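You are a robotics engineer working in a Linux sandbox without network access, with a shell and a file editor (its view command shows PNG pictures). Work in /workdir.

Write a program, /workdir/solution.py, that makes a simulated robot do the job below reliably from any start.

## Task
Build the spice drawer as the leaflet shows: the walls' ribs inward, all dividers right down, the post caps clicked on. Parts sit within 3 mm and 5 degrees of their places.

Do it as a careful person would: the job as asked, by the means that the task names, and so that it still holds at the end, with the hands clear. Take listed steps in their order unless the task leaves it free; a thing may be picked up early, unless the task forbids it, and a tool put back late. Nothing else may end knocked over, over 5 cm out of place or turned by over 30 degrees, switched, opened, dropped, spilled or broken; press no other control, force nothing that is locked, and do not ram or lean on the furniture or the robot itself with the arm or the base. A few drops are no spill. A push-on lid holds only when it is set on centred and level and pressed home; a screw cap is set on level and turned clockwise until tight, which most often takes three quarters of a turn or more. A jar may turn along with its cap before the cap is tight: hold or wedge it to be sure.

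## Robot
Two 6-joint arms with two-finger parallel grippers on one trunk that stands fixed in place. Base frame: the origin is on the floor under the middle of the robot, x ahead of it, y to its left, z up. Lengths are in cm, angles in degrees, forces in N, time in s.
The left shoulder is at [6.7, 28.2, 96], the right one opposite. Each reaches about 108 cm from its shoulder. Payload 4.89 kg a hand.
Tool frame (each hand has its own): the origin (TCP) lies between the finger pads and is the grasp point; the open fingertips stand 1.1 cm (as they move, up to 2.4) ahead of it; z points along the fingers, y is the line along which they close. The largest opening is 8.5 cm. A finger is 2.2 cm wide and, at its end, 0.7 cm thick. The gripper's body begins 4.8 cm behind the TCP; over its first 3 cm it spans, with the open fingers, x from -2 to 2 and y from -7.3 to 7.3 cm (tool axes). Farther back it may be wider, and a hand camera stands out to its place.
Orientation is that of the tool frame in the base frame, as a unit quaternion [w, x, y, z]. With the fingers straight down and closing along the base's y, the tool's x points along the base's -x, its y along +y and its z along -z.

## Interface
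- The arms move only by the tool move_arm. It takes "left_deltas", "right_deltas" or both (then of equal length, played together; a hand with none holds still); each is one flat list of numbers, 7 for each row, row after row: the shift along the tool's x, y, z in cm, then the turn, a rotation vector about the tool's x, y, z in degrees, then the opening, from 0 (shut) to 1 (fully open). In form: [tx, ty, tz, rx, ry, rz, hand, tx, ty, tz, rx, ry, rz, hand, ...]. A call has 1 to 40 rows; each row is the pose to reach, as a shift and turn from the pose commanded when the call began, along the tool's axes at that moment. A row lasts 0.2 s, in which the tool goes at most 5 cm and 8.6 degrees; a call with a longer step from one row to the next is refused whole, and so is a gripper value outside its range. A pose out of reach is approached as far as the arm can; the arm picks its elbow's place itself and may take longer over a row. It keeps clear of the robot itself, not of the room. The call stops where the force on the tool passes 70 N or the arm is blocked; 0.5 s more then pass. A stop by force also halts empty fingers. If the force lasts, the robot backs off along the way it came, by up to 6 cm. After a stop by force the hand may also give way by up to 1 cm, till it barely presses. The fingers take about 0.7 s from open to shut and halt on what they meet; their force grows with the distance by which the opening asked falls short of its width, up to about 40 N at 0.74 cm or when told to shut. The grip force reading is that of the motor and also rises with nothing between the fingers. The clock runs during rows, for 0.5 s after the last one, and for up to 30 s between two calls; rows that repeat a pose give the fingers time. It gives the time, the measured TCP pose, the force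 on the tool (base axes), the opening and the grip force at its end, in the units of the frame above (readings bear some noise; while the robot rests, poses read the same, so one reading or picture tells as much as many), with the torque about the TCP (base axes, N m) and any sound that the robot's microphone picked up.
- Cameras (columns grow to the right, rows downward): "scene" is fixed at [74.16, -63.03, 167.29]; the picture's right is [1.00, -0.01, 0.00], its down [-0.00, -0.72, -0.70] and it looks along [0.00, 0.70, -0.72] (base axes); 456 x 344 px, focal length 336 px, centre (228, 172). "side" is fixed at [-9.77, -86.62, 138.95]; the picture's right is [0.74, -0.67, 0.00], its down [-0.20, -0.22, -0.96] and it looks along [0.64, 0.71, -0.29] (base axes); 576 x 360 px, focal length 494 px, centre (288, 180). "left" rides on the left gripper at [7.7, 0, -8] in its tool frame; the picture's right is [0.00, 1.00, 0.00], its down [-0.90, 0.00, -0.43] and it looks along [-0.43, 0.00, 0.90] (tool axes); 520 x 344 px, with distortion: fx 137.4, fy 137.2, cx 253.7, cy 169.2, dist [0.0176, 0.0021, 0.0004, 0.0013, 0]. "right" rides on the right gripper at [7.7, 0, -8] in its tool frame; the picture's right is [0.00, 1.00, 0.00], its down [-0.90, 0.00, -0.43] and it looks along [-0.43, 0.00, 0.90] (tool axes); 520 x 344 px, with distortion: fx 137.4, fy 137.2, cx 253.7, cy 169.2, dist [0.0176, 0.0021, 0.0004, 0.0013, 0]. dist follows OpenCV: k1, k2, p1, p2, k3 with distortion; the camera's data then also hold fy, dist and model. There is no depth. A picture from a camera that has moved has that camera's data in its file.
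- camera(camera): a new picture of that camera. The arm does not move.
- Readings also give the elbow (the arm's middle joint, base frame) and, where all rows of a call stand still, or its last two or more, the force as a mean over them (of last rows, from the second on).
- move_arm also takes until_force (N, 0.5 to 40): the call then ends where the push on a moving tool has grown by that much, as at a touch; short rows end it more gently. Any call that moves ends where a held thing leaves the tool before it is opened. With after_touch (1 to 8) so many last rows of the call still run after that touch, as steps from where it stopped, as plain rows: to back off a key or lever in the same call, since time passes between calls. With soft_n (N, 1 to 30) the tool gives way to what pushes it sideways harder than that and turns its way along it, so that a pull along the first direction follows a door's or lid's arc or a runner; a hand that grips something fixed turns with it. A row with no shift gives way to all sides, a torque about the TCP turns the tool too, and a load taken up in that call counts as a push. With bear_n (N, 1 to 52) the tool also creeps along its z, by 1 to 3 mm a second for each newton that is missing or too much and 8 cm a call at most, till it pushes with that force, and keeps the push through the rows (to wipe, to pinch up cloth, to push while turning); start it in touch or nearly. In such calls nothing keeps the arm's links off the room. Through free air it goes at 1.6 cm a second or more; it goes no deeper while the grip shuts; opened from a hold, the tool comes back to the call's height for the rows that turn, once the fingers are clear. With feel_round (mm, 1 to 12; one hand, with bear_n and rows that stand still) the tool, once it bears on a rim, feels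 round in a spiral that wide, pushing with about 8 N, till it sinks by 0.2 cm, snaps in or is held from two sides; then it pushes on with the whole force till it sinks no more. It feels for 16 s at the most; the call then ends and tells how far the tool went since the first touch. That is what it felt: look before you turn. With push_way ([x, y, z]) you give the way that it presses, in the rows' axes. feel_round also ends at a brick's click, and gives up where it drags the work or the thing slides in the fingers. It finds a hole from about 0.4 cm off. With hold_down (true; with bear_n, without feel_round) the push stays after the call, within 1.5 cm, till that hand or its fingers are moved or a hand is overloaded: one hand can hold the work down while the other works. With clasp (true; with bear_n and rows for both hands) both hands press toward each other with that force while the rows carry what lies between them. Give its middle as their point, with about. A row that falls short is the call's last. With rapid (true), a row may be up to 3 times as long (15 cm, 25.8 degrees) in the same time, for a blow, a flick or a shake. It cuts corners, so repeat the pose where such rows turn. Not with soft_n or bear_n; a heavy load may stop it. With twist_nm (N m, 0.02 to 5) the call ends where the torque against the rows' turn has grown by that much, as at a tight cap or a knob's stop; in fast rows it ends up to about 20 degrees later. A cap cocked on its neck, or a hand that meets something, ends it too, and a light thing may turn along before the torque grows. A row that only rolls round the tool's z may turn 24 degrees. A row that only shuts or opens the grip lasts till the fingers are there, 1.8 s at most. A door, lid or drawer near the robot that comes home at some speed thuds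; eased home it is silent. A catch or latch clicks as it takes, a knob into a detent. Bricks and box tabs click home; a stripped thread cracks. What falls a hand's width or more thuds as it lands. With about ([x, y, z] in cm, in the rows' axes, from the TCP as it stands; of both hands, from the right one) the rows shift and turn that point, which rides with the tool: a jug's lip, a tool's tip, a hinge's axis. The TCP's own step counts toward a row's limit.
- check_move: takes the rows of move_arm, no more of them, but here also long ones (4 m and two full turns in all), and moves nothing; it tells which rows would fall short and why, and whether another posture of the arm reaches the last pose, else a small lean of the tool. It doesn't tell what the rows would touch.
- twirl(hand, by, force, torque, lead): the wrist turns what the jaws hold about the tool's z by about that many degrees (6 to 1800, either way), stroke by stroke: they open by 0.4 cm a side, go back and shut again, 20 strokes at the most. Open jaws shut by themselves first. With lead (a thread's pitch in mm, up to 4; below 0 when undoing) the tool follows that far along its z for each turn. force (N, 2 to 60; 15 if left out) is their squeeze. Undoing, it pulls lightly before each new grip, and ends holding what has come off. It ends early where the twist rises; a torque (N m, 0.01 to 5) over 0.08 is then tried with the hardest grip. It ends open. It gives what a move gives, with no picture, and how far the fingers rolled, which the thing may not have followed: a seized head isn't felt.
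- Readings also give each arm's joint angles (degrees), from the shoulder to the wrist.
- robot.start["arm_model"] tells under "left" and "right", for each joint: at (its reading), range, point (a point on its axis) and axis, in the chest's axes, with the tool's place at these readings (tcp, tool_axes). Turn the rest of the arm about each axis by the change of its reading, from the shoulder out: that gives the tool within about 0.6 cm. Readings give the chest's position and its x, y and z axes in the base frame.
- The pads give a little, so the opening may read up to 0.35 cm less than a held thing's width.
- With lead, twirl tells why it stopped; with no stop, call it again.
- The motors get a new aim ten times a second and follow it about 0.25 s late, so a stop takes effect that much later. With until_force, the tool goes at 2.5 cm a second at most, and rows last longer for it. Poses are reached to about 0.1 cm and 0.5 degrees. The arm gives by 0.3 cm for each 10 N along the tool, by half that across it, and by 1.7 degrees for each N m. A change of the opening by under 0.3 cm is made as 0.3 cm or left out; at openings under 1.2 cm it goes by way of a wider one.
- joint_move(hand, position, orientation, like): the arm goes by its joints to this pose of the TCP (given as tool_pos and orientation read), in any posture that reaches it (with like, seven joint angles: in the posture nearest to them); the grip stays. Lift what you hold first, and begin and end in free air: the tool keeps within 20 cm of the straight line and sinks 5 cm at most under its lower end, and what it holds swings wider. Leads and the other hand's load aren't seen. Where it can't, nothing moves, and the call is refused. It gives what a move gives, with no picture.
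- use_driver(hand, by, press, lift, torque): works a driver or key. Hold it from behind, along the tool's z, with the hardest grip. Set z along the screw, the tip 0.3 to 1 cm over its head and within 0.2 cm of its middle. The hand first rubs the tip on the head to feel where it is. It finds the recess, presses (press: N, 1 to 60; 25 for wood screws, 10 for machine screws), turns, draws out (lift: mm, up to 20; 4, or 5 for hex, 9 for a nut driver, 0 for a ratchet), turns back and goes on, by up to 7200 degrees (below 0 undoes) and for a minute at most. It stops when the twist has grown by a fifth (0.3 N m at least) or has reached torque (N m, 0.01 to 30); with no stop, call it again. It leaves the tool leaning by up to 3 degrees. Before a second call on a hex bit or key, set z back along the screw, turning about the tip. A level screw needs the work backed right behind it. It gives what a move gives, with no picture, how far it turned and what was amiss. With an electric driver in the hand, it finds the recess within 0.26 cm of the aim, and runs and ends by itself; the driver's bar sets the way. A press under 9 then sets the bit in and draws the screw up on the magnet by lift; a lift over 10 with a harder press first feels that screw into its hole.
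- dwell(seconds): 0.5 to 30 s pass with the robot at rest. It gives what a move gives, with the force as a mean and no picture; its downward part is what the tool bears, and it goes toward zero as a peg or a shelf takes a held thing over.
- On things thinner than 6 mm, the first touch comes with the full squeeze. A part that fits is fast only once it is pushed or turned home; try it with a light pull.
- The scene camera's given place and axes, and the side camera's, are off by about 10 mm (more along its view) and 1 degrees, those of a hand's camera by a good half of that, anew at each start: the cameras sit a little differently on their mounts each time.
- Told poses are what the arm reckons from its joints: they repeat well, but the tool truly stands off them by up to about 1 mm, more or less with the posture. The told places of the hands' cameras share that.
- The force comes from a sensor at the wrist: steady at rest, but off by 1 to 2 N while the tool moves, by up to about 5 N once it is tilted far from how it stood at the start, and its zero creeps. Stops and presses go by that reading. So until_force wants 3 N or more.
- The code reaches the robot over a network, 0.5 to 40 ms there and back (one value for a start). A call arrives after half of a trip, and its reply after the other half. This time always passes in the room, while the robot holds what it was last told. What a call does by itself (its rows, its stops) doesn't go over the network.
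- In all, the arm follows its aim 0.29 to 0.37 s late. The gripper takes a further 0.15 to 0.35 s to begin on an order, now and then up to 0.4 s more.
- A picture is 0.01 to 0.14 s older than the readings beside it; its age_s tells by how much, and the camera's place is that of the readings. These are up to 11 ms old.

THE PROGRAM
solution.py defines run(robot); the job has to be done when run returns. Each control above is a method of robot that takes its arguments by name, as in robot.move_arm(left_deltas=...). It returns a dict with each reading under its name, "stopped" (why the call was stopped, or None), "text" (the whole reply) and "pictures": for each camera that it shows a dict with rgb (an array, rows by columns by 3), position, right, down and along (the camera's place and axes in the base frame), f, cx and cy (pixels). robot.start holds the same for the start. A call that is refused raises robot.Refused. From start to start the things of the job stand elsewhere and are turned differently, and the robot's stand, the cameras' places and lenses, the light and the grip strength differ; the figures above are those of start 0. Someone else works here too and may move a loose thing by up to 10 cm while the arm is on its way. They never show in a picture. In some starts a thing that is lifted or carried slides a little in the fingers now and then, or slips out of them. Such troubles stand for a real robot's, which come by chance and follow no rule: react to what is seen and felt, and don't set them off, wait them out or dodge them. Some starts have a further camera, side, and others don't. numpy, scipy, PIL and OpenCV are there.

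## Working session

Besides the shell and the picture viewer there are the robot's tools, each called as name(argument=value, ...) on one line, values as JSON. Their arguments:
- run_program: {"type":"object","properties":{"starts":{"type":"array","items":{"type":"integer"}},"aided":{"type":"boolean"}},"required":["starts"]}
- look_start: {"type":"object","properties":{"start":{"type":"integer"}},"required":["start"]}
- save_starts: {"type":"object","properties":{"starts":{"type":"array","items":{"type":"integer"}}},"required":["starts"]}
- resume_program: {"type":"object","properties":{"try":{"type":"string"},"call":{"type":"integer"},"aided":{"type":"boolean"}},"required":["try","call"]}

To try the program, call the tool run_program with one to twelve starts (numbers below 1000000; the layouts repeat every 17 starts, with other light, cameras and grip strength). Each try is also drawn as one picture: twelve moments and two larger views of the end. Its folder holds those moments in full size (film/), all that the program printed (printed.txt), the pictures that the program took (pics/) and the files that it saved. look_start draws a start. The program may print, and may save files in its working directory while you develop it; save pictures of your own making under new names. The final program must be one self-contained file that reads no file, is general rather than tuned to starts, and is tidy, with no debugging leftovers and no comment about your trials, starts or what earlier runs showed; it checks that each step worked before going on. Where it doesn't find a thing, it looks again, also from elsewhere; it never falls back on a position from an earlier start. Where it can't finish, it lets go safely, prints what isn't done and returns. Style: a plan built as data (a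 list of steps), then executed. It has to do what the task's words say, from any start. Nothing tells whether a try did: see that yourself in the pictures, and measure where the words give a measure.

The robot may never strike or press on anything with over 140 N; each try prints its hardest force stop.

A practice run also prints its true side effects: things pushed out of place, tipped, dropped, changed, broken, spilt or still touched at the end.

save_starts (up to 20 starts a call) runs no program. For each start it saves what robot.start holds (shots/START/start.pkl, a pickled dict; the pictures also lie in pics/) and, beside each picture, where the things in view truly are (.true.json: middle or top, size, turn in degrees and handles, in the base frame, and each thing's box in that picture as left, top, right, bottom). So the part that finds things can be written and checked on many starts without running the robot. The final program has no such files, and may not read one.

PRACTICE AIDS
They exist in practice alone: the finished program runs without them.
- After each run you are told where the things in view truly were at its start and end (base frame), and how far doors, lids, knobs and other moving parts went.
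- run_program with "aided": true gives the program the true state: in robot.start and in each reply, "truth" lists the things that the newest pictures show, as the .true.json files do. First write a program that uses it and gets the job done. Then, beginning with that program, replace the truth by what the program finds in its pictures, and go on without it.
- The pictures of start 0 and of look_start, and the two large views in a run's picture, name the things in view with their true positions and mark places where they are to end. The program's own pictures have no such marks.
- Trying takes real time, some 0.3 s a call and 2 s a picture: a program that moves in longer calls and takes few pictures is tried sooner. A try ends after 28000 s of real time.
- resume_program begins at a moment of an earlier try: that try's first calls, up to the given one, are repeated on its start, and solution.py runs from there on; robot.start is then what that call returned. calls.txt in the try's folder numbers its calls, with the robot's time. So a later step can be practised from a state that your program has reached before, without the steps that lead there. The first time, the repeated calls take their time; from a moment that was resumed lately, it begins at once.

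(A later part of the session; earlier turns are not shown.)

```bash
cd /workdir; ls; ls src dev; cat build.sh; wc -l src/*; cat src/00_head.py src/10_geometry.py src/20_kit.py
```

```text
__pycache__
build.sh
dev
mont.py
pics
runs
shots
solution.py
src
start0
up.py
v
dev:
cam.py
geo.py
kin.py
lib0.py
lib1.py
load.py
rectify.py
surv.py
t_base.py
t_base2.py
t_cal.py
t_det.py
t_mock0.py
t_post.py
t_show.py
t_stock.py
x_survey.py

src:
00_head.py
10_geometry.py
20_kit.py
30_arm.py
40_vision.py
50_cell.py
60_looking.py
#!/bin/bash
# build.sh [dev files...]
cd /workdir; python - "$@" <<'P'
import sys,glob
fs=sorted(glob.glob('src/*.py'))+sys.argv[1:]
open('solution.py','w').write('\n\n\n'.join(open(f).read().strip('\n') for f in fs)+'\n')
P
python -m py_compile solution.py; wc -l solution.py
   20 src/00_head.py
  122 src/10_geometry.py
  120 src/20_kit.py
  152 src/30_arm.py
  226 src/40_vision.py
  108 src/50_cell.py
  231 src/60_looking.py
  979 total
"""Builds the spice drawer with two arms and their hand cameras.

Every solid is a set of boxes; the same boxes serve to keep clear of things, to tell what
hides what, and to give the edges that are fitted to the pictures. Lengths are in cm, angles
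in degrees, forces in N. The plan is a list of steps at the end of the file.
"""
import copy

import cv2
import numpy as np
from scipy.sparse.csgraph import shortest_path
from scipy.spatial.transform import Rotation


class Trouble(Exception):
    """A step did not work out."""


class Lost(Trouble):
    """A part is not where it was thought to be."""
# ---------------------------------------------------------------------------------- geometry
# Poses are 4 x 4 matrices, single or stacked. A box is the matrix that maps the cube from
# -1 to 1 onto it.

def vector(x=0.0, y=0.0, z=0.0):
    return np.stack(np.broadcast_arrays(x, y, z), -1).astype(float)


def length(vectors):
    return np.linalg.norm(vectors, axis=-1)


def unit(vectors):
    return vectors / np.maximum(length(vectors), 1e-12)[..., None]


def dot(a, b):
    return (a * b).sum(-1)


def frame(x_axis, y_axis, z_axis, origin):
    top = np.stack(np.broadcast_arrays(x_axis, y_axis, z_axis, origin), -1)
    return np.concatenate([top, np.broadcast_to([0.0, 0, 0, 1], (*top.shape[:-2], 1, 4))], -2)


def from_twist(twist):
    """The pose for a shift and a rotation vector."""
    twist = np.asarray(twist, float)
    axes = Rotation.from_rotvec(twist[..., 3:].reshape(-1, 3), degrees=True).as_matrix()
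    axes = axes.reshape(*twist.shape[:-1], 3, 3)
    return frame(axes[..., 0], axes[..., 1], axes[..., 2], twist[..., :3])


def to_twist(poses):
    turns = Rotation.from_matrix(poses[..., :3, :3].reshape(-1, 3, 3)).as_rotvec(degrees=True)
    return np.concatenate([spot(poses), turns.reshape(spot(poses).shape)], -1)


def shift(x=0.0, y=0.0, z=0.0):
    return frame(*np.eye(3), vector(x, y, z))


def turn(x=0.0, y=0.0, z=0.0):
    turns = vector(x, y, z)
    return from_twist(np.concatenate([0 * turns, turns], -1))


def spot(poses):
    return poses[..., :3, 3]


def between(a, b):
    """Pose b in the axes of pose a."""
    return np.linalg.inv(a) @ b


def carry(pose, points):
    return points @ pose[:3, :3].T + spot(pose)


def chain(*stacks):
    """All products that take one pose from each stack."""
    out = np.eye(4)[None]
    for stack in stacks:
        out = (out[:, None] @ np.reshape(stack, (-1, 4, 4))).reshape(-1, 4, 4)
    return out


def box(x, y, z):
    """A box from three spans, each a pair of limits or a half width."""
    low, high = np.array([(-s, s) if np.isscalar(s) else s for s in (x, y, z)], float).T
    return frame(*np.diag(abs(high - low) / 2), (low + high) / 2)


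def swollen(boxes, by):
    out = np.array(boxes)
    out[..., :3, :3] *= 1 + by / np.linalg.norm(out[..., :3, :3], axis=-2, keepdims=True)
    return out


def lowest(boxes):
    """The height of the lowest corner of each set of boxes."""
    return (boxes[..., 2, 3] - abs(boxes[..., 2, :3]).sum(-1)).min(-1)


def inside(points, boxes):
    out = np.zeros(len(points), bool)
    for one in boxes:
        out |= (abs(carry(np.linalg.inv(one), points)) < 1).all(1)
    return out


def screened(eye, points, boxes):
    """Which points a box hides from the eye."""
    to_cube = np.linalg.inv(swollen(boxes, -0.04)).astype(np.float32)
    start = (to_cube[:, :3, :3] @ eye + spot(to_cube)).astype(np.float32)[..., None]
    rate = 1 / (to_cube[:, :3, :3] @ (points - eye).T.astype(np.float32) + 1e-9)
    enter, leave = (-start * rate - abs(rate)).max(1), (-start * rate + abs(rate)).min(1)
    return ((enter < leave) & (enter < 1) & (enter > 0)).any(0)


def separation(a, b):
    """For pairs of boxes, the widest gap along any separating axis; negative in overlap."""
    u, v = a[:, :3, :3].swapaxes(1, 2), b[:, :3, :3].swapaxes(1, 2)
    sides = np.concatenate([u, v], 1)
    crossed = np.cross(u[:, :, None], v[:, None]).reshape(-1, 9, 3) + 1e-9
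    axes = unit(np.concatenate([sides, crossed], 1))
    spans = abs(axes @ sides.swapaxes(1, 2)).sum(-1)
    return (abs(dot(axes, (spot(b) - spot(a))[:, None])) - spans).max(-1)


def clearance(moving, fixed, enough=2.5):
    """For each set of moving boxes, its distance from the fixed ones, up to enough."""
    out = np.full(len(moving), float(enough))
    for first in range(0, len(moving), 300):
        some, near = moving[first:first + 300], True
        for k in range(3):
            extents = abs(some[..., k, :3]).sum(-1)[..., None] + abs(fixed[:, k, :3]).sum(-1)
            near = near & (abs(some[..., k, 3, None] - fixed[:, k, 3]) < extents + enough)
        sets, movers, others = np.nonzero(near)
        np.minimum.at(out, first + sets, separation(some[sets, movers], fixed[others]))
    return out
# --------------------------------------------------------------------------------------- kit
# A part's z points up as it is built in, and the fingers close along its y. Its origin is the
# middle of the face that it rests on; the base's origin is the middle of its top.

def creases(solids, cuts):
    """Points on the edges of the solids less the cuts, each with the edge's direction."""
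    found = []
    for one in [*solids, *cuts]:
        for k in range(3):
            along, u, v = np.roll(one[:3, :3].T, -k, 0)
            count = round(4 * length(along) ** 0.5)
            line = spot(one) + np.outer((2 * np.arange(count) + 1) / count - 1, along)
            corners = [(i, j) for i in (-1, 1) for j in (-1, 1)]
            points = np.concatenate([line + i * u + j * v for i, j in corners])
            around = [points + 0.02 * (i * unit(u) + j * unit(v)) for i, j in corners]
            filled = sum(inside(p, solids) & ~inside(p, cuts) for p in around)
            found += [[*p, *unit(along)] for p in points[filled % 2 == 1]]
    return np.array(found)


def rim(radius, height, count):
    hoop = turn(z=np.arange(count) * 360 / count) @ shift(x=radius, z=height)
    return np.hstack([spot(hoop), hoop[:, :3, 1]])


def placed(edges, pose):
    return carry(pose, edges[:, :3]), edges[:, 3:] @ pose[:3, :3].T


class Kind:
    """The shape of a part. Spins leave it as it is; flips leave it nearly so."""

    def __init__(self, name, solids, cuts=(), spins=2, edges=None, wooden=False):
        self.name, self.wooden = name, wooden
        self.solids = np.array(solids)
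        self.length, self.width, self.height = 2 * np.diag(self.solids[0])[:3]
        self.edges = creases(self.solids, cuts) if edges is None else edges
        self.outline = creases(self.solids[:1], ()) if self.width < 1 else self.edges
        self.spins = turn(z=np.arange(spins) * 360 / spins)
        self.flips = chain(turn(z=[0, 180] if spins == 1 else 0),
                           [np.eye(4), shift(z=self.height) @ turn(y=180)])

    def joined(self, other, pose):
        """This shape with another one set on it."""
        edges = np.vstack([self.edges, np.hstack(placed(other.edges, pose))])
        return Kind(self.name, [*self.solids, *(pose @ other.solids)], edges=edges)


def wall(name, span, slots):
    ribs = [box((x + s * 0.35, x + s * 0.75), (0.4, 1.1), (0, 5)) for x in slots for s in (-1, 1)]
    return Kind(name, [box(span / 2, 0.4, (0, 7)), *ribs], spins=1)


def divider(name, span, slots, heights):
    cuts = [box((x - 0.35, x + 0.35), 0.3, heights) for x in slots]
    return Kind(name, [box(span / 2, 0.3, (0, 5))], cuts, wooden=True)


CORNERS = [(12, 15), (12, -15), (-12, 15), (-12, -15)]
ROWS = (0, 5.8, -5.8)
COLUMNS = (2.92, -2.92, 8.76, -8.76)
QUARTERS = turn(z=np.arange(4) * 90)

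BASE = Kind("base", [box(13.8, 16.8, (-1.6, 0))],
            [shift(x, y) @ box(0.675, 0.675, (-1.6, 0)) for x, y in CORNERS])
BASE.edges = BASE.edges[BASE.edges[:, 2] > -0.01]
POST = Kind("post",
            [box(1.4, 1.4, (0, 7)), box(0.625, 0.625, (-1.2, 0)), box(0.37, 0.37, (7, 7.9))],
            QUARTERS @ box((0.6, 1.4), 0.45, (0, 7)), spins=4)
CAP = Kind("cap", turn(z=np.arange(4) * 45) @ box(1.3, 0.54, (0, 1.3)), spins=12,
           edges=np.vstack([rim(1.4, 0, 24), rim(1.4, 1.3, 24)]))
CAP.length = CAP.width = 2.8
LONG_WALL = wall("long wall", 28.6, COLUMNS)
SHORT_WALL = wall("short wall", 22.6, ROWS)
LONG_DIVIDER = divider("long divider", 29.0, COLUMNS, (2.5, 5))
CROSS_DIVIDER = divider("cross divider", 23.0, ROWS, (0, 2.5))
WALLS = (LONG_WALL, SHORT_WALL)
DIVIDERS = (LONG_DIVIDER, CROSS_DIVIDER)

# The places of the parts on the base; a wall's ribs are on its +y side.
HOMES = {
    POST: [shift(x, y) for x, y in CORNERS],
    LONG_WALL: [shift(x=-12) @ turn(z=-90), shift(x=12) @ turn(z=90)],
    SHORT_WALL: [shift(y=15) @ turn(z=180), shift(y=-15)],
    CAP: [shift(x, y, 7) for x, y in CORNERS],
    LONG_DIVIDER: [shift(x=x) @ turn(z=90) for x in ROWS],
    CROSS_DIVIDER: [shift(y=y) for y in COLUMNS],
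}

# The work place, measured from the base as it is laid out.
WORKTOP = 91.0
LEAFLET = shift(22.6, 0, -1.6) @ turn(y=31.3) @ box((-0.1, 6), 22, (0, 31.5))
FURNITURE = np.array([
    box((-20.3, 43), (-200, 46.5), (-90, -1.6)),         # counter
    box((43, 60), 200, (-90, 150)),                      # wall
    box((10, 43), (-200, 50), (49.5, 130)),              # wall cabinet
    box((5.5, 10), (-200, 50), (52.5, 130)),             # its handles
    box((-20, 43), (-200, -50), (-1.6, 4)),              # the neighbouring kit
    box((21, 43), (-200, -45), (-1.6, 25)),              # its leaflet
    LEAFLET,
    box((-15.2, -11.5), (22.5, 33), (-1.6, 0)),          # post holders
    box((-15.2, -11.5), (-33, -22.5), (-1.6, 0)),
    box((0.4, 13.6), (19.5, 38), (-1.6, 0.9)),           # racks
    box((-2.2, 16.4), (-41.5, -19.5), (-1.6, 0.9)),
])


class Thing:
    """Something whose pose is found from pictures: a part, or a camera on its mount."""

    def __init__(self, kind, pose):
        self.kind, self.pose = kind, pose

    @property
    def boxes(self):
        return self.pose @ self.kind.solids

    @property
    def middle(self):
        return spot(self.pose @ shift(z=self.kind.height / 2))
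```

```bash
cd /workdir; cat src/30_arm.py src/50_cell.py
```

```text
# --------------------------------------------------------------------------------------- arms
# A posture is (azimuth, shoulder, elbow, pitch, lean, roll) in radians.

UPPER_ARM, FOREARM, WRIST_SIDE, WRIST_OUT, HAND = 42.5, 39.2, 13.3, 10.0, 24.2
WIDEST = 8.5
UP = vector(z=1)
DOWN = turn(y=180)
CAMERA = shift(7.7, 0, -8) @ turn(y=-25.43) @ turn(z=90)


def fingertip(gap):
    """How far the fingertips stand ahead of the TCP."""
    return np.sqrt(5.75 ** 2 - (gap / 2 - 0.55) ** 2) - 3.3


def hand_boxes(gap):
    """The hand in tool axes; the first four boxes are the fingers."""
    tip, half = fingertip(gap), gap / 2
    halves = np.array([box(1.1, (half, half + 0.85), (tip - 1, tip)),
                       box(1.1, (half, half + 1.3), (tip - 3.8, tip - 1)),
                       box(1.6, (half, half + 3), (tip - 5.8, tip - 3.7)),
                       box(2, (0, 4.4 + 0.68 * half), (-6.5, min(tip - 5.8, -3.8)))])
    return np.array([*(side @ one for one in halves for side in turn(z=[0, 180])),
                     box(2, 6.4 + 0.21 * half, (-10, -6.3)),
                     box(4, 4, (-31, -7.8)),
                     box((3, 10.5), 2.4, (-12.8, -7.2)),
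                     box((-5.7, -3), 2.6, (-12.8, -7.8))])


def effort(poses):
    """The rows at full speed from the first pose to each later one."""
    steps = to_twist(between(poses[:-1], poses[1:]))
    rows = np.maximum(length(steps[:, :3]) / 4.5, length(steps[:, 3:]) / 7.8)
    return np.r_[0, np.cumsum(rows + 1e-9)]


def eased(poses, pace):
    """Shares of the way along the poses, one a row, that start and end gently."""
    rows = effort(poses) / pace
    count = np.arange(1, np.ceil(rows[-1] + 2) + 1)
    speed = np.minimum(np.minimum(count, count[::-1]) / 3, 1)
    return np.interp(np.cumsum(speed) / speed.sum() * rows[-1], rows,
                     np.linspace(0, 1, len(poses)))


class Arm:
    def __init__(self, robot, name):
        self.robot, self.name = robot, name
        self.side = 1 if name == "left" else -1
        self.shoulder = vector(6, 42 * self.side, 96)
        self.reply, self.bias = robot.start, np.eye(4)
        self.aim = self.pose
        self.opening = min(self.gap, WIDEST)
        self.mount = Thing(None, np.eye(4))
        self.held = self.hold = self.view = None

    @property
    def pose(self):
        w, x, y, z = self.reply[f"{self.name}_orientation"]
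        axes = Rotation.from_quat([x, y, z, w]).as_matrix()
        return self.bias @ frame(*axes.T, np.array(self.reply[f"{self.name}_tool_pos"], float))

    @property
    def gap(self):
        return float(self.reply[f"{self.name}_finger_gap"])

    def posture(self, poses):
        """The postures for tool poses, and whether each is within reach and range."""
        x, y, z = (poses[..., :3, k] for k in range(3))
        wrist = spot(poses) - HAND * z - self.shoulder
        radius = np.maximum(length(wrist[..., :2]), WRIST_SIDE)
        azimuth = (np.arctan2(wrist[..., 1], wrist[..., 0])
                   + self.side * np.arcsin(WRIST_SIDE / radius))
        ahead = vector(np.cos(azimuth), np.sin(azimuth))
        pitch = np.arctan2(dot(z, ahead), -z[..., 2])
        out = ahead * np.cos(pitch)[..., None] + UP * np.sin(pitch)[..., None]
        u, v = dot(wrist - WRIST_OUT * out, ahead), (wrist - WRIST_OUT * out)[..., 2]
        bend = (u * u + v * v - UPPER_ARM ** 2 - FOREARM ** 2) / (2 * UPPER_ARM * FOREARM)
        elbow = np.arccos(np.clip(bend, -1, 1))
        lift = np.arctan2(u, v) - np.arctan2(FOREARM * np.sin(elbow),
                                             UPPER_ARM + FOREARM * np.cos(elbow))
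        lean = np.arcsin(np.clip(dot(z, np.cross(UP, ahead)), -1, 1))
        roll = np.arctan2(-dot(y, out), -dot(x, out))
        angles = np.stack([azimuth, lift, elbow, pitch, lean, roll], -1)
        low, high = np.radians([(-80, -60, 14, -75, -68, -171), (80, 100, 150, 100, 68, 171)])
        return angles, ((angles > low) & (angles < high)).all(-1) & (wrist[..., 0] > 22)

    def skeleton(self, angles):
        """For postures, the tool's poses and the boxes of the arm's links."""
        azimuth, lift, elbow, pitch, lean, roll = np.degrees(np.moveaxis(angles, -1, 0))
        inward = -self.side
        upper = shift(*self.shoulder) @ turn(z=azimuth) @ turn(y=lift)
        fore = upper @ shift(z=UPPER_ARM) @ turn(y=elbow)
        wrist = fore @ shift(0, inward * WRIST_SIDE, FOREARM) @ turn(y=-lift - elbow - pitch)
        tool = wrist @ shift(x=WRIST_OUT) @ turn(x=lean) @ DOWN @ turn(z=-roll) @ shift(z=HAND)
        links = [upper @ box(6.5, (inward * 6, inward * 21), (-6, UPPER_ARM + 6.5)),
                 fore @ box(5.5, 7, (-6, FOREARM + 4.5)),
                 wrist @ box(4.8, (-inward * WRIST_SIDE, 0), 4.8),
                 wrist @ box((-6, WRIST_OUT), 4.8, 4.8)]
        return tool, np.stack(links, -3)

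    def sweep(self, poses, gap):
        """The boxes of the arm and hand at each of the tool poses."""
        links = self.skeleton(self.posture(poses)[0])[1]
        return np.concatenate([links, poses[:, None] @ hand_boxes(gap)], 1)

    def boxes(self):
        return self.sweep(self.pose[None], self.gap)[0]

    def play(self, poses, **options):
        """Runs through the tool poses, one a row. Returns False if the call was stopped."""
        for first in range(0, len(poses), 40):
            batch = poses[first:first + 40]
            rows = np.c_[to_twist(between(self.aim, batch)), [self.opening / WIDEST] * len(batch)]
            self.reply = self.robot.move_arm(**{f"{self.name}_deltas": rows.ravel().tolist()},
                                             **options)
            self.aim = self.pose if self.reply["stopped"] else batch[-1]
            if self.held:
                self.held.pose = self.pose @ self.hold
                if self.gap < self.held.kind.width - 0.4:
                    name, self.held = self.held.kind.name, None
                    raise Lost(f"a {name} slipped out of the {self.name} hand")
            if self.reply["stopped"]:
                return False
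        return True

    def glide(self, poses):
        """Plays a way through free air, and checks that the tool came to its end."""
        done = self.play(np.array([*poses, poses[-1]]))
        miss = to_twist(between(self.aim, self.pose))
        close = length(miss[:3]) < 0.3 and length(miss[3:]) < 1
        self.aim = self.aim @ from_twist(0.4 * miss) if close else self.pose
        if not done or length(miss[:3]) > 1 or length(miss[3:]) > 2.5:
            raise Trouble(f"the {self.name} arm was held up")

    def line(self, goal, pace):
        """The rows of a straight way to the goal."""
        shares = eased(np.array([self.aim, goal]), pace)
        return self.aim @ from_twist(shares[:, None] * to_twist(between(self.aim, goal)))

    def feel(self, goal, force, pace=0.1):
        """Goes straight toward the goal till the push grows by force. Returns the way left."""
        start, way = self.aim, to_twist(between(self.aim, goal))
        if not self.play(self.line(goal, pace), until_force=force):
            gone = spot(between(start, self.pose))
            self.aim = start @ from_twist(way * dot(gone, way[:3]) / dot(way[:3], way[:3]))
        return length(spot(goal) - spot(self.pose))

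    def grip(self, opening):
        if opening != self.opening:
            self.opening = opening
            self.play(np.array([self.aim] * 3))
# ------------------------------------------------------------------------------------ moving

class Cell:
    """The robot and what it knows to stand around it."""

    def __init__(self, robot):
        self.robot = robot
        self.arms = [Arm(robot, "left"), Arm(robot, "right")]
        self.parts, self.base = [], None
        self.fixed = np.array([box((50, 150), 200, (0, WORKTOP + 10)),
                               box((75, 150), 200, (WORKTOP + 50, 250))])
        self.random = np.random.default_rng(0)

    def other(self, arm):
        return self.arms[self.arms[0] is arm]

    def solids(self, without=()):
        things = [thing for thing in (self.base, *self.parts) if thing and thing not in without]
        return np.concatenate([self.fixed, *(thing.boxes for thing in things)])

    def sweep(self, arm, poses):
        """The boxes of the arm, its hand and its load at each of the tool poses."""
        if not arm.held:
            return arm.sweep(poses, arm.opening)
        load = poses[:, None] @ arm.hold @ arm.held.kind.solids
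        return np.concatenate([arm.sweep(poses, arm.gap), load], 1)

    def room(self, arm, poses, alone=False):
        """The arm's distance from everything else at each pose; -1 where it cannot get."""
        others = [self.solids([arm.held])]
        if not alone:
            others.append(swollen(self.other(arm).boxes(), 1.5))
        free = clearance(self.sweep(arm, poses), np.concatenate(others))
        return np.where(arm.posture(poses)[1], free, -1)

    def park(self, arm):
        self.travel(arm, shift(54, 36 * arm.side, WORKTOP + 26) @ turn(y=-25) @ DOWN)

    def make_way(self, arm, poses):
        """Parks the other arm if it is idle and stands where this one is going."""
        other = self.other(arm)
        if not other.held and clearance(self.sweep(arm, poses), other.boxes(), 5).min() < 4:
            self.park(other)

    def waypoints(self, arm, ends, count):
        """Free poses above, behind and between the two ends of a way."""
        near = [*chain(shift(z=[3, 7, 13]), ends), *chain(ends, shift(z=[-4, -9]))]
        first, last = arm.posture(ends)[0]
        shares = self.random.uniform(-0.4, 1.4, (count, 1)).clip(0, 1)
        angles = first + shares * (last - first)
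        angles[:, 3:5] *= self.random.uniform(0, 1.2, (count, 1)).clip(0, 1)
        back = -4 if arm.held and count < 100 else -20
        offsets = self.random.uniform((back, -12, -3), (4, 12, 14), (count, 3))
        poses = np.concatenate([near, shift(*offsets.T) @ arm.skeleton(angles)[0]])
        return poses[self.room(arm, poses) > 0.5]

    def route(self, arm, goal, count):
        """The rows of a free way to the goal through a roadmap, or None."""
        ends = np.array([arm.aim, goal])
        nodes = np.concatenate([ends, self.waypoints(arm, ends, count)]) if count else ends
        angles, slack = arm.posture(nodes)[0], self.room(arm, ends) - 0.15
        cost = 2 + np.maximum(length(spot(nodes)[:, None] - spot(nodes)) / 4.5,
                              length(angles[:, None, 3:] - angles[:, 3:]) * 7.3)

        def leg(i, j, shares):
            return arm.skeleton(angles[i] + shares[:, None] * (angles[j] - angles[i]))[0]

        def passable(i, j):
            poses = leg(i, j, np.linspace(0, 1, int(4 * cost[i, j])))
            away = length(spot(poses)[:, None] - spot(ends))
            return (self.room(arm, poses) > np.minimum((slack + 0.1 * away).min(1), 1.5)).all()

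        checked = set()
        for _ in range(count + 1):
            before = shortest_path(cost, indices=1, return_predecessors=True)[1]
            if before[0] < 0:
                return None
            legs = [(0, before[0])]
            while legs[-1][1] != 1:
                legs.append((legs[-1][1], before[legs[-1][1]]))
            for i, j in legs:
                if (i, j) not in checked and not passable(i, j):
                    cost[i, j] = cost[j, i] = np.inf
                    break
                checked.add((i, j))
            else:
                pace, fine = 0.75 if arm.held else 1, np.linspace(0, 1, 40)
                return np.concatenate([leg(i, j, eased(leg(i, j, fine), pace)) for i, j in legs])
        return None

    def travel(self, arm, goal):
        """Takes the tool through free air to the goal."""
        self.make_way(arm, goal[None])
        if self.room(arm, goal[None])[0] > 0:
            for count in (0, 40, 150):
                rows = self.route(arm, goal, count)
                if rows is not None:
                    return arm.glide(rows)
        raise Trouble(f"the {arm.name} arm has no free way")

    def back_out(self, arm, distance=5):
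        """Draws the hand straight back or up, whichever leaves it more room."""
        steps = np.linspace(0.2, 1, 5) * distance
        ways = [arm.aim @ shift(z=-steps), shift(z=steps) @ arm.aim,
                shift(-0.5 * steps, 0, steps) @ arm.aim, shift(x=-steps) @ arm.aim]
        rooms = np.array([self.room(arm, way) for way in ways])
        way = ways[np.argmax(rooms.mean(1) + 3 * rooms.min(1) - np.arange(4) * 0.3)]
        arm.feel(way[-1], 25)
```

```bash
cd /workdir; cat src/40_vision.py
```

```text
# ------------------------------------------------------------------------------------ vision

def squares(v):
    """The six distinct products of a vector's components."""
    return v[..., [0, 1, 2, 0, 0, 1]] * v[..., [0, 1, 2, 1, 2, 2]]


class View:
    """An undistorted picture of a hand camera, with the arms that stood in it."""

    def __init__(self, picture, arm, arms):
        u, _, v = np.linalg.svd(np.array([picture[k] for k in ("right", "down", "along")]))
        self.told = arm.bias @ frame(*(u @ v), np.array(picture["position"], float))
        self.mount, self.arms = arm.mount, arms
        self.lens = np.array([[picture["f"], 0, picture["cx"]],
                              [0, picture["fy"], picture["cy"]], [0, 0, 1]])
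        rgb = np.asarray(picture["rgb"], np.float32)
        maps = cv2.initUndistortRectifyMap(self.lens, np.array(picture["dist"], float), None,
                                           self.lens, rgb.shape[1::-1], cv2.CV_32FC1)
        self.image = cv2.remap(rgb, *maps, cv2.INTER_CUBIC,
                               borderMode=cv2.BORDER_REPLICATE)
        self.filled = cv2.erode(cv2.remap(np.ones_like(maps[0]), *maps, cv2.INTER_NEAREST),
                                np.ones((7, 7)), borderValue=0)
        steps = length(self.image[2:] - self.image[:-2]) / 2
        self.faint = 1.5 + 1.5 * np.percentile(steps, 30)

    @property
    def pose(self):
        return self.told @ self.mount.pose

    def project(self, points):
        scaled = carry(np.linalg.inv(self.pose), points) @ self.lens.T
        return np.where(scaled[..., 2:] > 1, scaled[..., :2] / np.maximum(scaled[..., 2:], 1), -9)

    @staticmethod
    def sample(image, pixels, how=cv2.INTER_LINEAR):
        return cv2.remap(image, pixels.astype(np.float32), None, how)

    def shows(self, points, directions, solids):
        """Which of these edge points are in sight."""
        eye = spot(self.pose)
        seen = ((self.sample(self.filled, self.project(points)[None])[0] > 0.5)
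                & (abs(dot(unit(points - eye), directions)) < 0.96))
        seen[seen] = ~screened(eye, points[seen], np.concatenate([self.arms, solids]))
        return seen

    def slant(self, points, directions):
        """Where edge points lie in the picture, which way the edge and its normal run there,
        and by how many pixels the edge moves for each cm."""
        pixels = self.project(points)
        rates = (self.project(points[:, None] + 0.01 * np.eye(3)) - pixels[:, None]) / 0.01
        along = unit((directions[:, :, None] * rates).sum(1))
        across = along[:, ::-1] * (-1, 1)
        return pixels, along, across, dot(rates, across[:, None])

    def match(self, points, directions, reach):
        """Seeks the picture's edge beside each edge point. Gives the offset in pixels, how sure
        the match is, and the rates of slant."""
        pixels, along, across, rates = self.slant(points, directions)
        steps = np.arange(-reach - 1, reach + 1.1, 0.5)
        line = pixels[:, None] + steps[:, None] * across[:, None]
        strips = [self.sample(self.image, line + k * along[:, None], cv2.INTER_CUBIC)
                  for k in (-1, 0, 1)]
        profile = sum(strips) / 3
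        slope = length(profile[:, 2:] - profile[:, :-2])
        skew = length(strips[2] - strips[0])[:, 2:-2] / 2
        left, middle, right = slope[:, :-2], slope[:, 1:-1], slope[:, 2:]
        sure = np.maximum(middle - 2 * skew - self.faint / 2, 0)
        sure = sure / (sure + self.faint * reach ** 2 / 2.25) * (middle >= left) * (middle > right)
        best = np.arange(len(points)), (sure * np.exp(-(steps[2:-2] / reach) ** 2)).argmax(1)
        bulge = np.minimum(left - 2 * middle + right, -1e-6)[best]
        offset = steps[2:-2][best[1]] + np.clip((left - right)[best] / bulge, -1, 1) / 4
        return offset, sure[best], rates

    def edge_tensors(self, blur):
        """For each pixel, a quadratic form that tells how well a direction in space runs along
        the picture's edge there."""
        smooth = cv2.GaussianBlur(self.image, (0, 0), 0.7)
        dy, dx = np.gradient(smooth, axis=(0, 1))
        slope = np.sqrt(dot(dx, dx) + dot(dy, dy))
        angle = np.arctan2(2 * dot(dx, dy), dot(dx, dx) - dot(dy, dy)) / 2
        pixels = np.dstack(np.indices(slope.shape)[::-1])
        across = np.dstack([np.cos(angle), np.sin(angle)])
        crest = ((slope >= self.sample(slope, pixels + across))
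                 & (slope >= self.sample(slope, pixels - across))
                 & (slope > self.faint) & (self.filled > 0))
        to_room = self.pose[:3, :3] @ np.linalg.inv(self.lens)
        rays = unit(vector(*pixels[crest].T, 1) @ to_room.T)
        normals = unit(np.cross(rays, vector(-across[crest, 1], across[crest, 0]) @ to_room.T))
        weight = (1 - self.faint / slope[crest]) * ~screened(
            spot(self.pose), spot(self.pose) + 22 * rays, swollen(self.arms, 0.3))
        tensors = np.zeros((*slope.shape, 6), np.float32)
        tensors[crest] = weight[:, None] * (squares(np.cross(normals, rays)) - squares(normals))
        return cv2.GaussianBlur(tensors, (0, 0), blur) * 2.5 * blur


def leverage(pose, points, rates):
    """The pixels by which edges move for each cm and degree of a twist of the pose."""
    rates = rates @ pose[:3, :3]
    return np.hstack([rates, np.radians(np.cross(carry(np.linalg.inv(pose), points), rates))])


def sightings(part, view, solids, reach):
    points, directions = placed(part.kind.edges, part.pose)
    seen = view.shows(points, directions, solids)
    if not seen.any():
        return points[seen], np.zeros(0), np.zeros(0), points[seen]
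    return points[seen], *view.match(points[seen], directions[seen], reach)


def refine(doubts, views, others, reaches=(3, 2, 1.5)):
    """Fits the poses of parts and camera mounts to the pictures' edges. Doubts gives, for each
    of them, how far it may be off along and about its own axes. Others may hide them."""
    things = list(doubts)
    parts = [thing for thing in things if thing.kind]
    first = np.array([thing.pose for thing in things])
    stiffness = np.concatenate([doubts[thing] for thing in things]) ** -2.0
    for reach in reaches:
        solids = np.concatenate([others, *(part.boxes for part in parts)])
        found = []
        for view in views:
            for part in parts:
                points, offset, sure, rates = sightings(part, view, solids, reach)
                levers = np.zeros((len(points), len(things), 6))
                levers[:, things.index(part)] = leverage(part.pose, points, rates)
                if view.mount in doubts:
                    levers[:, things.index(view.mount)] = -leverage(view.pose, points, rates)
                found.append((levers.reshape(-1, 6 * len(things)), offset, sure))
        levers, offset, sure = (np.concatenate(column) for column in zip(*found))
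        moved = to_twist(between(first, np.array([thing.pose for thing in things]))).ravel()
        step = np.zeros(len(moved))
        for softness in (0.6, 0.4, 0.3, 0.25, 0.2):
            weight = 2 * sure / (1 + ((offset - levers @ step) / (softness * reach)) ** 2)
            step = np.linalg.solve(levers.T * weight @ levers + np.diag(stiffness),
                                   levers.T * weight @ offset - stiffness * moved)
        for thing, twist in zip(things, step.reshape(-1, 6)):
            thing.pose = thing.pose @ from_twist(twist)


def evidence(part, views, others):
    """How many of the part's edge points the pictures confirm, and how many they show."""
    solids = np.concatenate([others, part.boxes])
    found = [sightings(part, view, solids, 1.5) for view in views]
    return (sum(sure @ np.exp(-(offset / 0.9) ** 2) for _, offset, sure, _ in found),
            sum(len(points) for points, *_ in found))


def quality(part, views, others):
    confirmed, shown = evidence(part, views, others)
    return confirmed / (shown + 10)


def settle(part, doubt, views, others, tries=8, flips=np.eye(4)[None]):
    """Fits a part from several first guesses and keeps the best fit. Returns its quality."""
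    scatter = np.random.default_rng(0).uniform(-1, 1, (tries, 6)) * doubt
    scatter *= np.linspace(0, 1.5, tries)[:, None] ** 0.5
    fits = [Thing(part.kind, pose) for pose in chain(part.pose, flips, from_twist(scatter))]
    for fit in fits:
        refine({fit: doubt}, views, others, (5, 3, 2, 1.5))
    part.pose = max(fits, key=lambda fit: np.dot(evidence(fit, views, others), (1, -0.25))).pose
    refine({part: doubt}, views, others, (1.5, 1.5))
    return quality(part, views, others)


def right_colour(kind, poses, views):
    """For each pose, whether the colour seen there suits the kind."""
    crown = shift(x=np.linspace(-0.3, 0.3, 5) * kind.length, z=kind.height - 0.2)
    points = spot(poses[:, None] @ (shift(z=np.arange(2, 7)) if kind is POST else crown))
    warmth = []
    for view in views:
        red, _, blue = np.moveaxis(view.sample(view.image, view.project(points)), -1, 0)
        seen = view.shows(points.reshape(-1, 3), 0 * UP, view.arms).reshape(red.shape)
        warmth.append(np.where(seen, (red - blue) / (red + blue + 20), np.nan))
    warmth = np.ma.masked_invalid(np.hstack(warmth))
    wood = (warmth > 0.12).mean(1).filled(np.nan)
    return wood > 0.4 if kind.wooden else wood < (0.85 if kind is POST else 0.5)


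class EdgeField:
    """The edges of several pictures, cast back into the space over a patch of the worktop."""

    def __init__(self, views, low, high, pitch=0.25, blur=1.0):
        self.views, self.pitch = views, pitch
        self.tensors = [view.edge_tensors(blur) for view in views]
        self.xs, self.ys = (np.arange(a, b, pitch) for a, b in zip(low, high))
        self.layers = {}

    def layer(self, level):
        if level not in self.layers:
            grid = vector(self.xs[:, None], self.ys, WORKTOP + level * self.pitch)
            self.layers[level] = sum(view.sample(tensors, view.project(grid))
                                     for view, tensors in zip(self.views, self.tensors))
        return self.layers[level]

    def response(self, kind, attitude):
        """How well the pictures bear out a part in this attitude at each spot of the patch."""
        part = Thing(kind, attitude)
        points, directions = placed(kind.outline, attitude)
        eyes = part.middle + spot(turn(z=np.arange(6) * 60) @ shift(12, 0, 22))
        shown = np.mean([~screened(eye, points, part.boxes) for eye in eyes], 0) ** 2
        cells = np.round((points - WORKTOP * UP) / self.pitch).astype(int)
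        forms = (squares(directions) * (1, 1, 1, 2, 2, 2)).astype(np.float32)
        margin, size = abs(cells[:, :2]).max(), (len(self.xs), len(self.ys))
        total, fields = np.zeros(np.add(size, 2 * margin), np.float32), {}
        for (i, j, level), form, share in zip(cells, forms, shown):
            if share > 0.2:
                key = (level, *form.round(2))
                if key not in fields:
                    fields[key] = self.layer(level) @ form
                total[margin - i:margin - i + size[0], margin - j:margin - j + size[1]] += (
                    np.float32(share) * fields[key])
        return total[margin:-margin, margin:-margin] / shown[shown > 0.2].sum()

    def candidates(self, kind, attitudes, count, spacing=1.0):
        """The likeliest poses of a part, best first."""
        best = np.full((len(self.xs), len(self.ys)), -9, np.float32)
        choice = np.zeros(best.shape, int)
        for k, attitude in enumerate(attitudes):
            response = self.response(kind, attitude)
            choice[response > best] = k
            best = np.maximum(best, response)
        window = np.ones((2 * round(spacing / self.pitch) + 1,) * 2)
        i, j = np.nonzero(best >= cv2.dilate(best, window))
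        order = np.argsort(-best[i, j])[:count]
        i, j = i[order], j[order]
        return shift(self.xs[i], self.ys[j]) @ attitudes[choice[i, j]]
```

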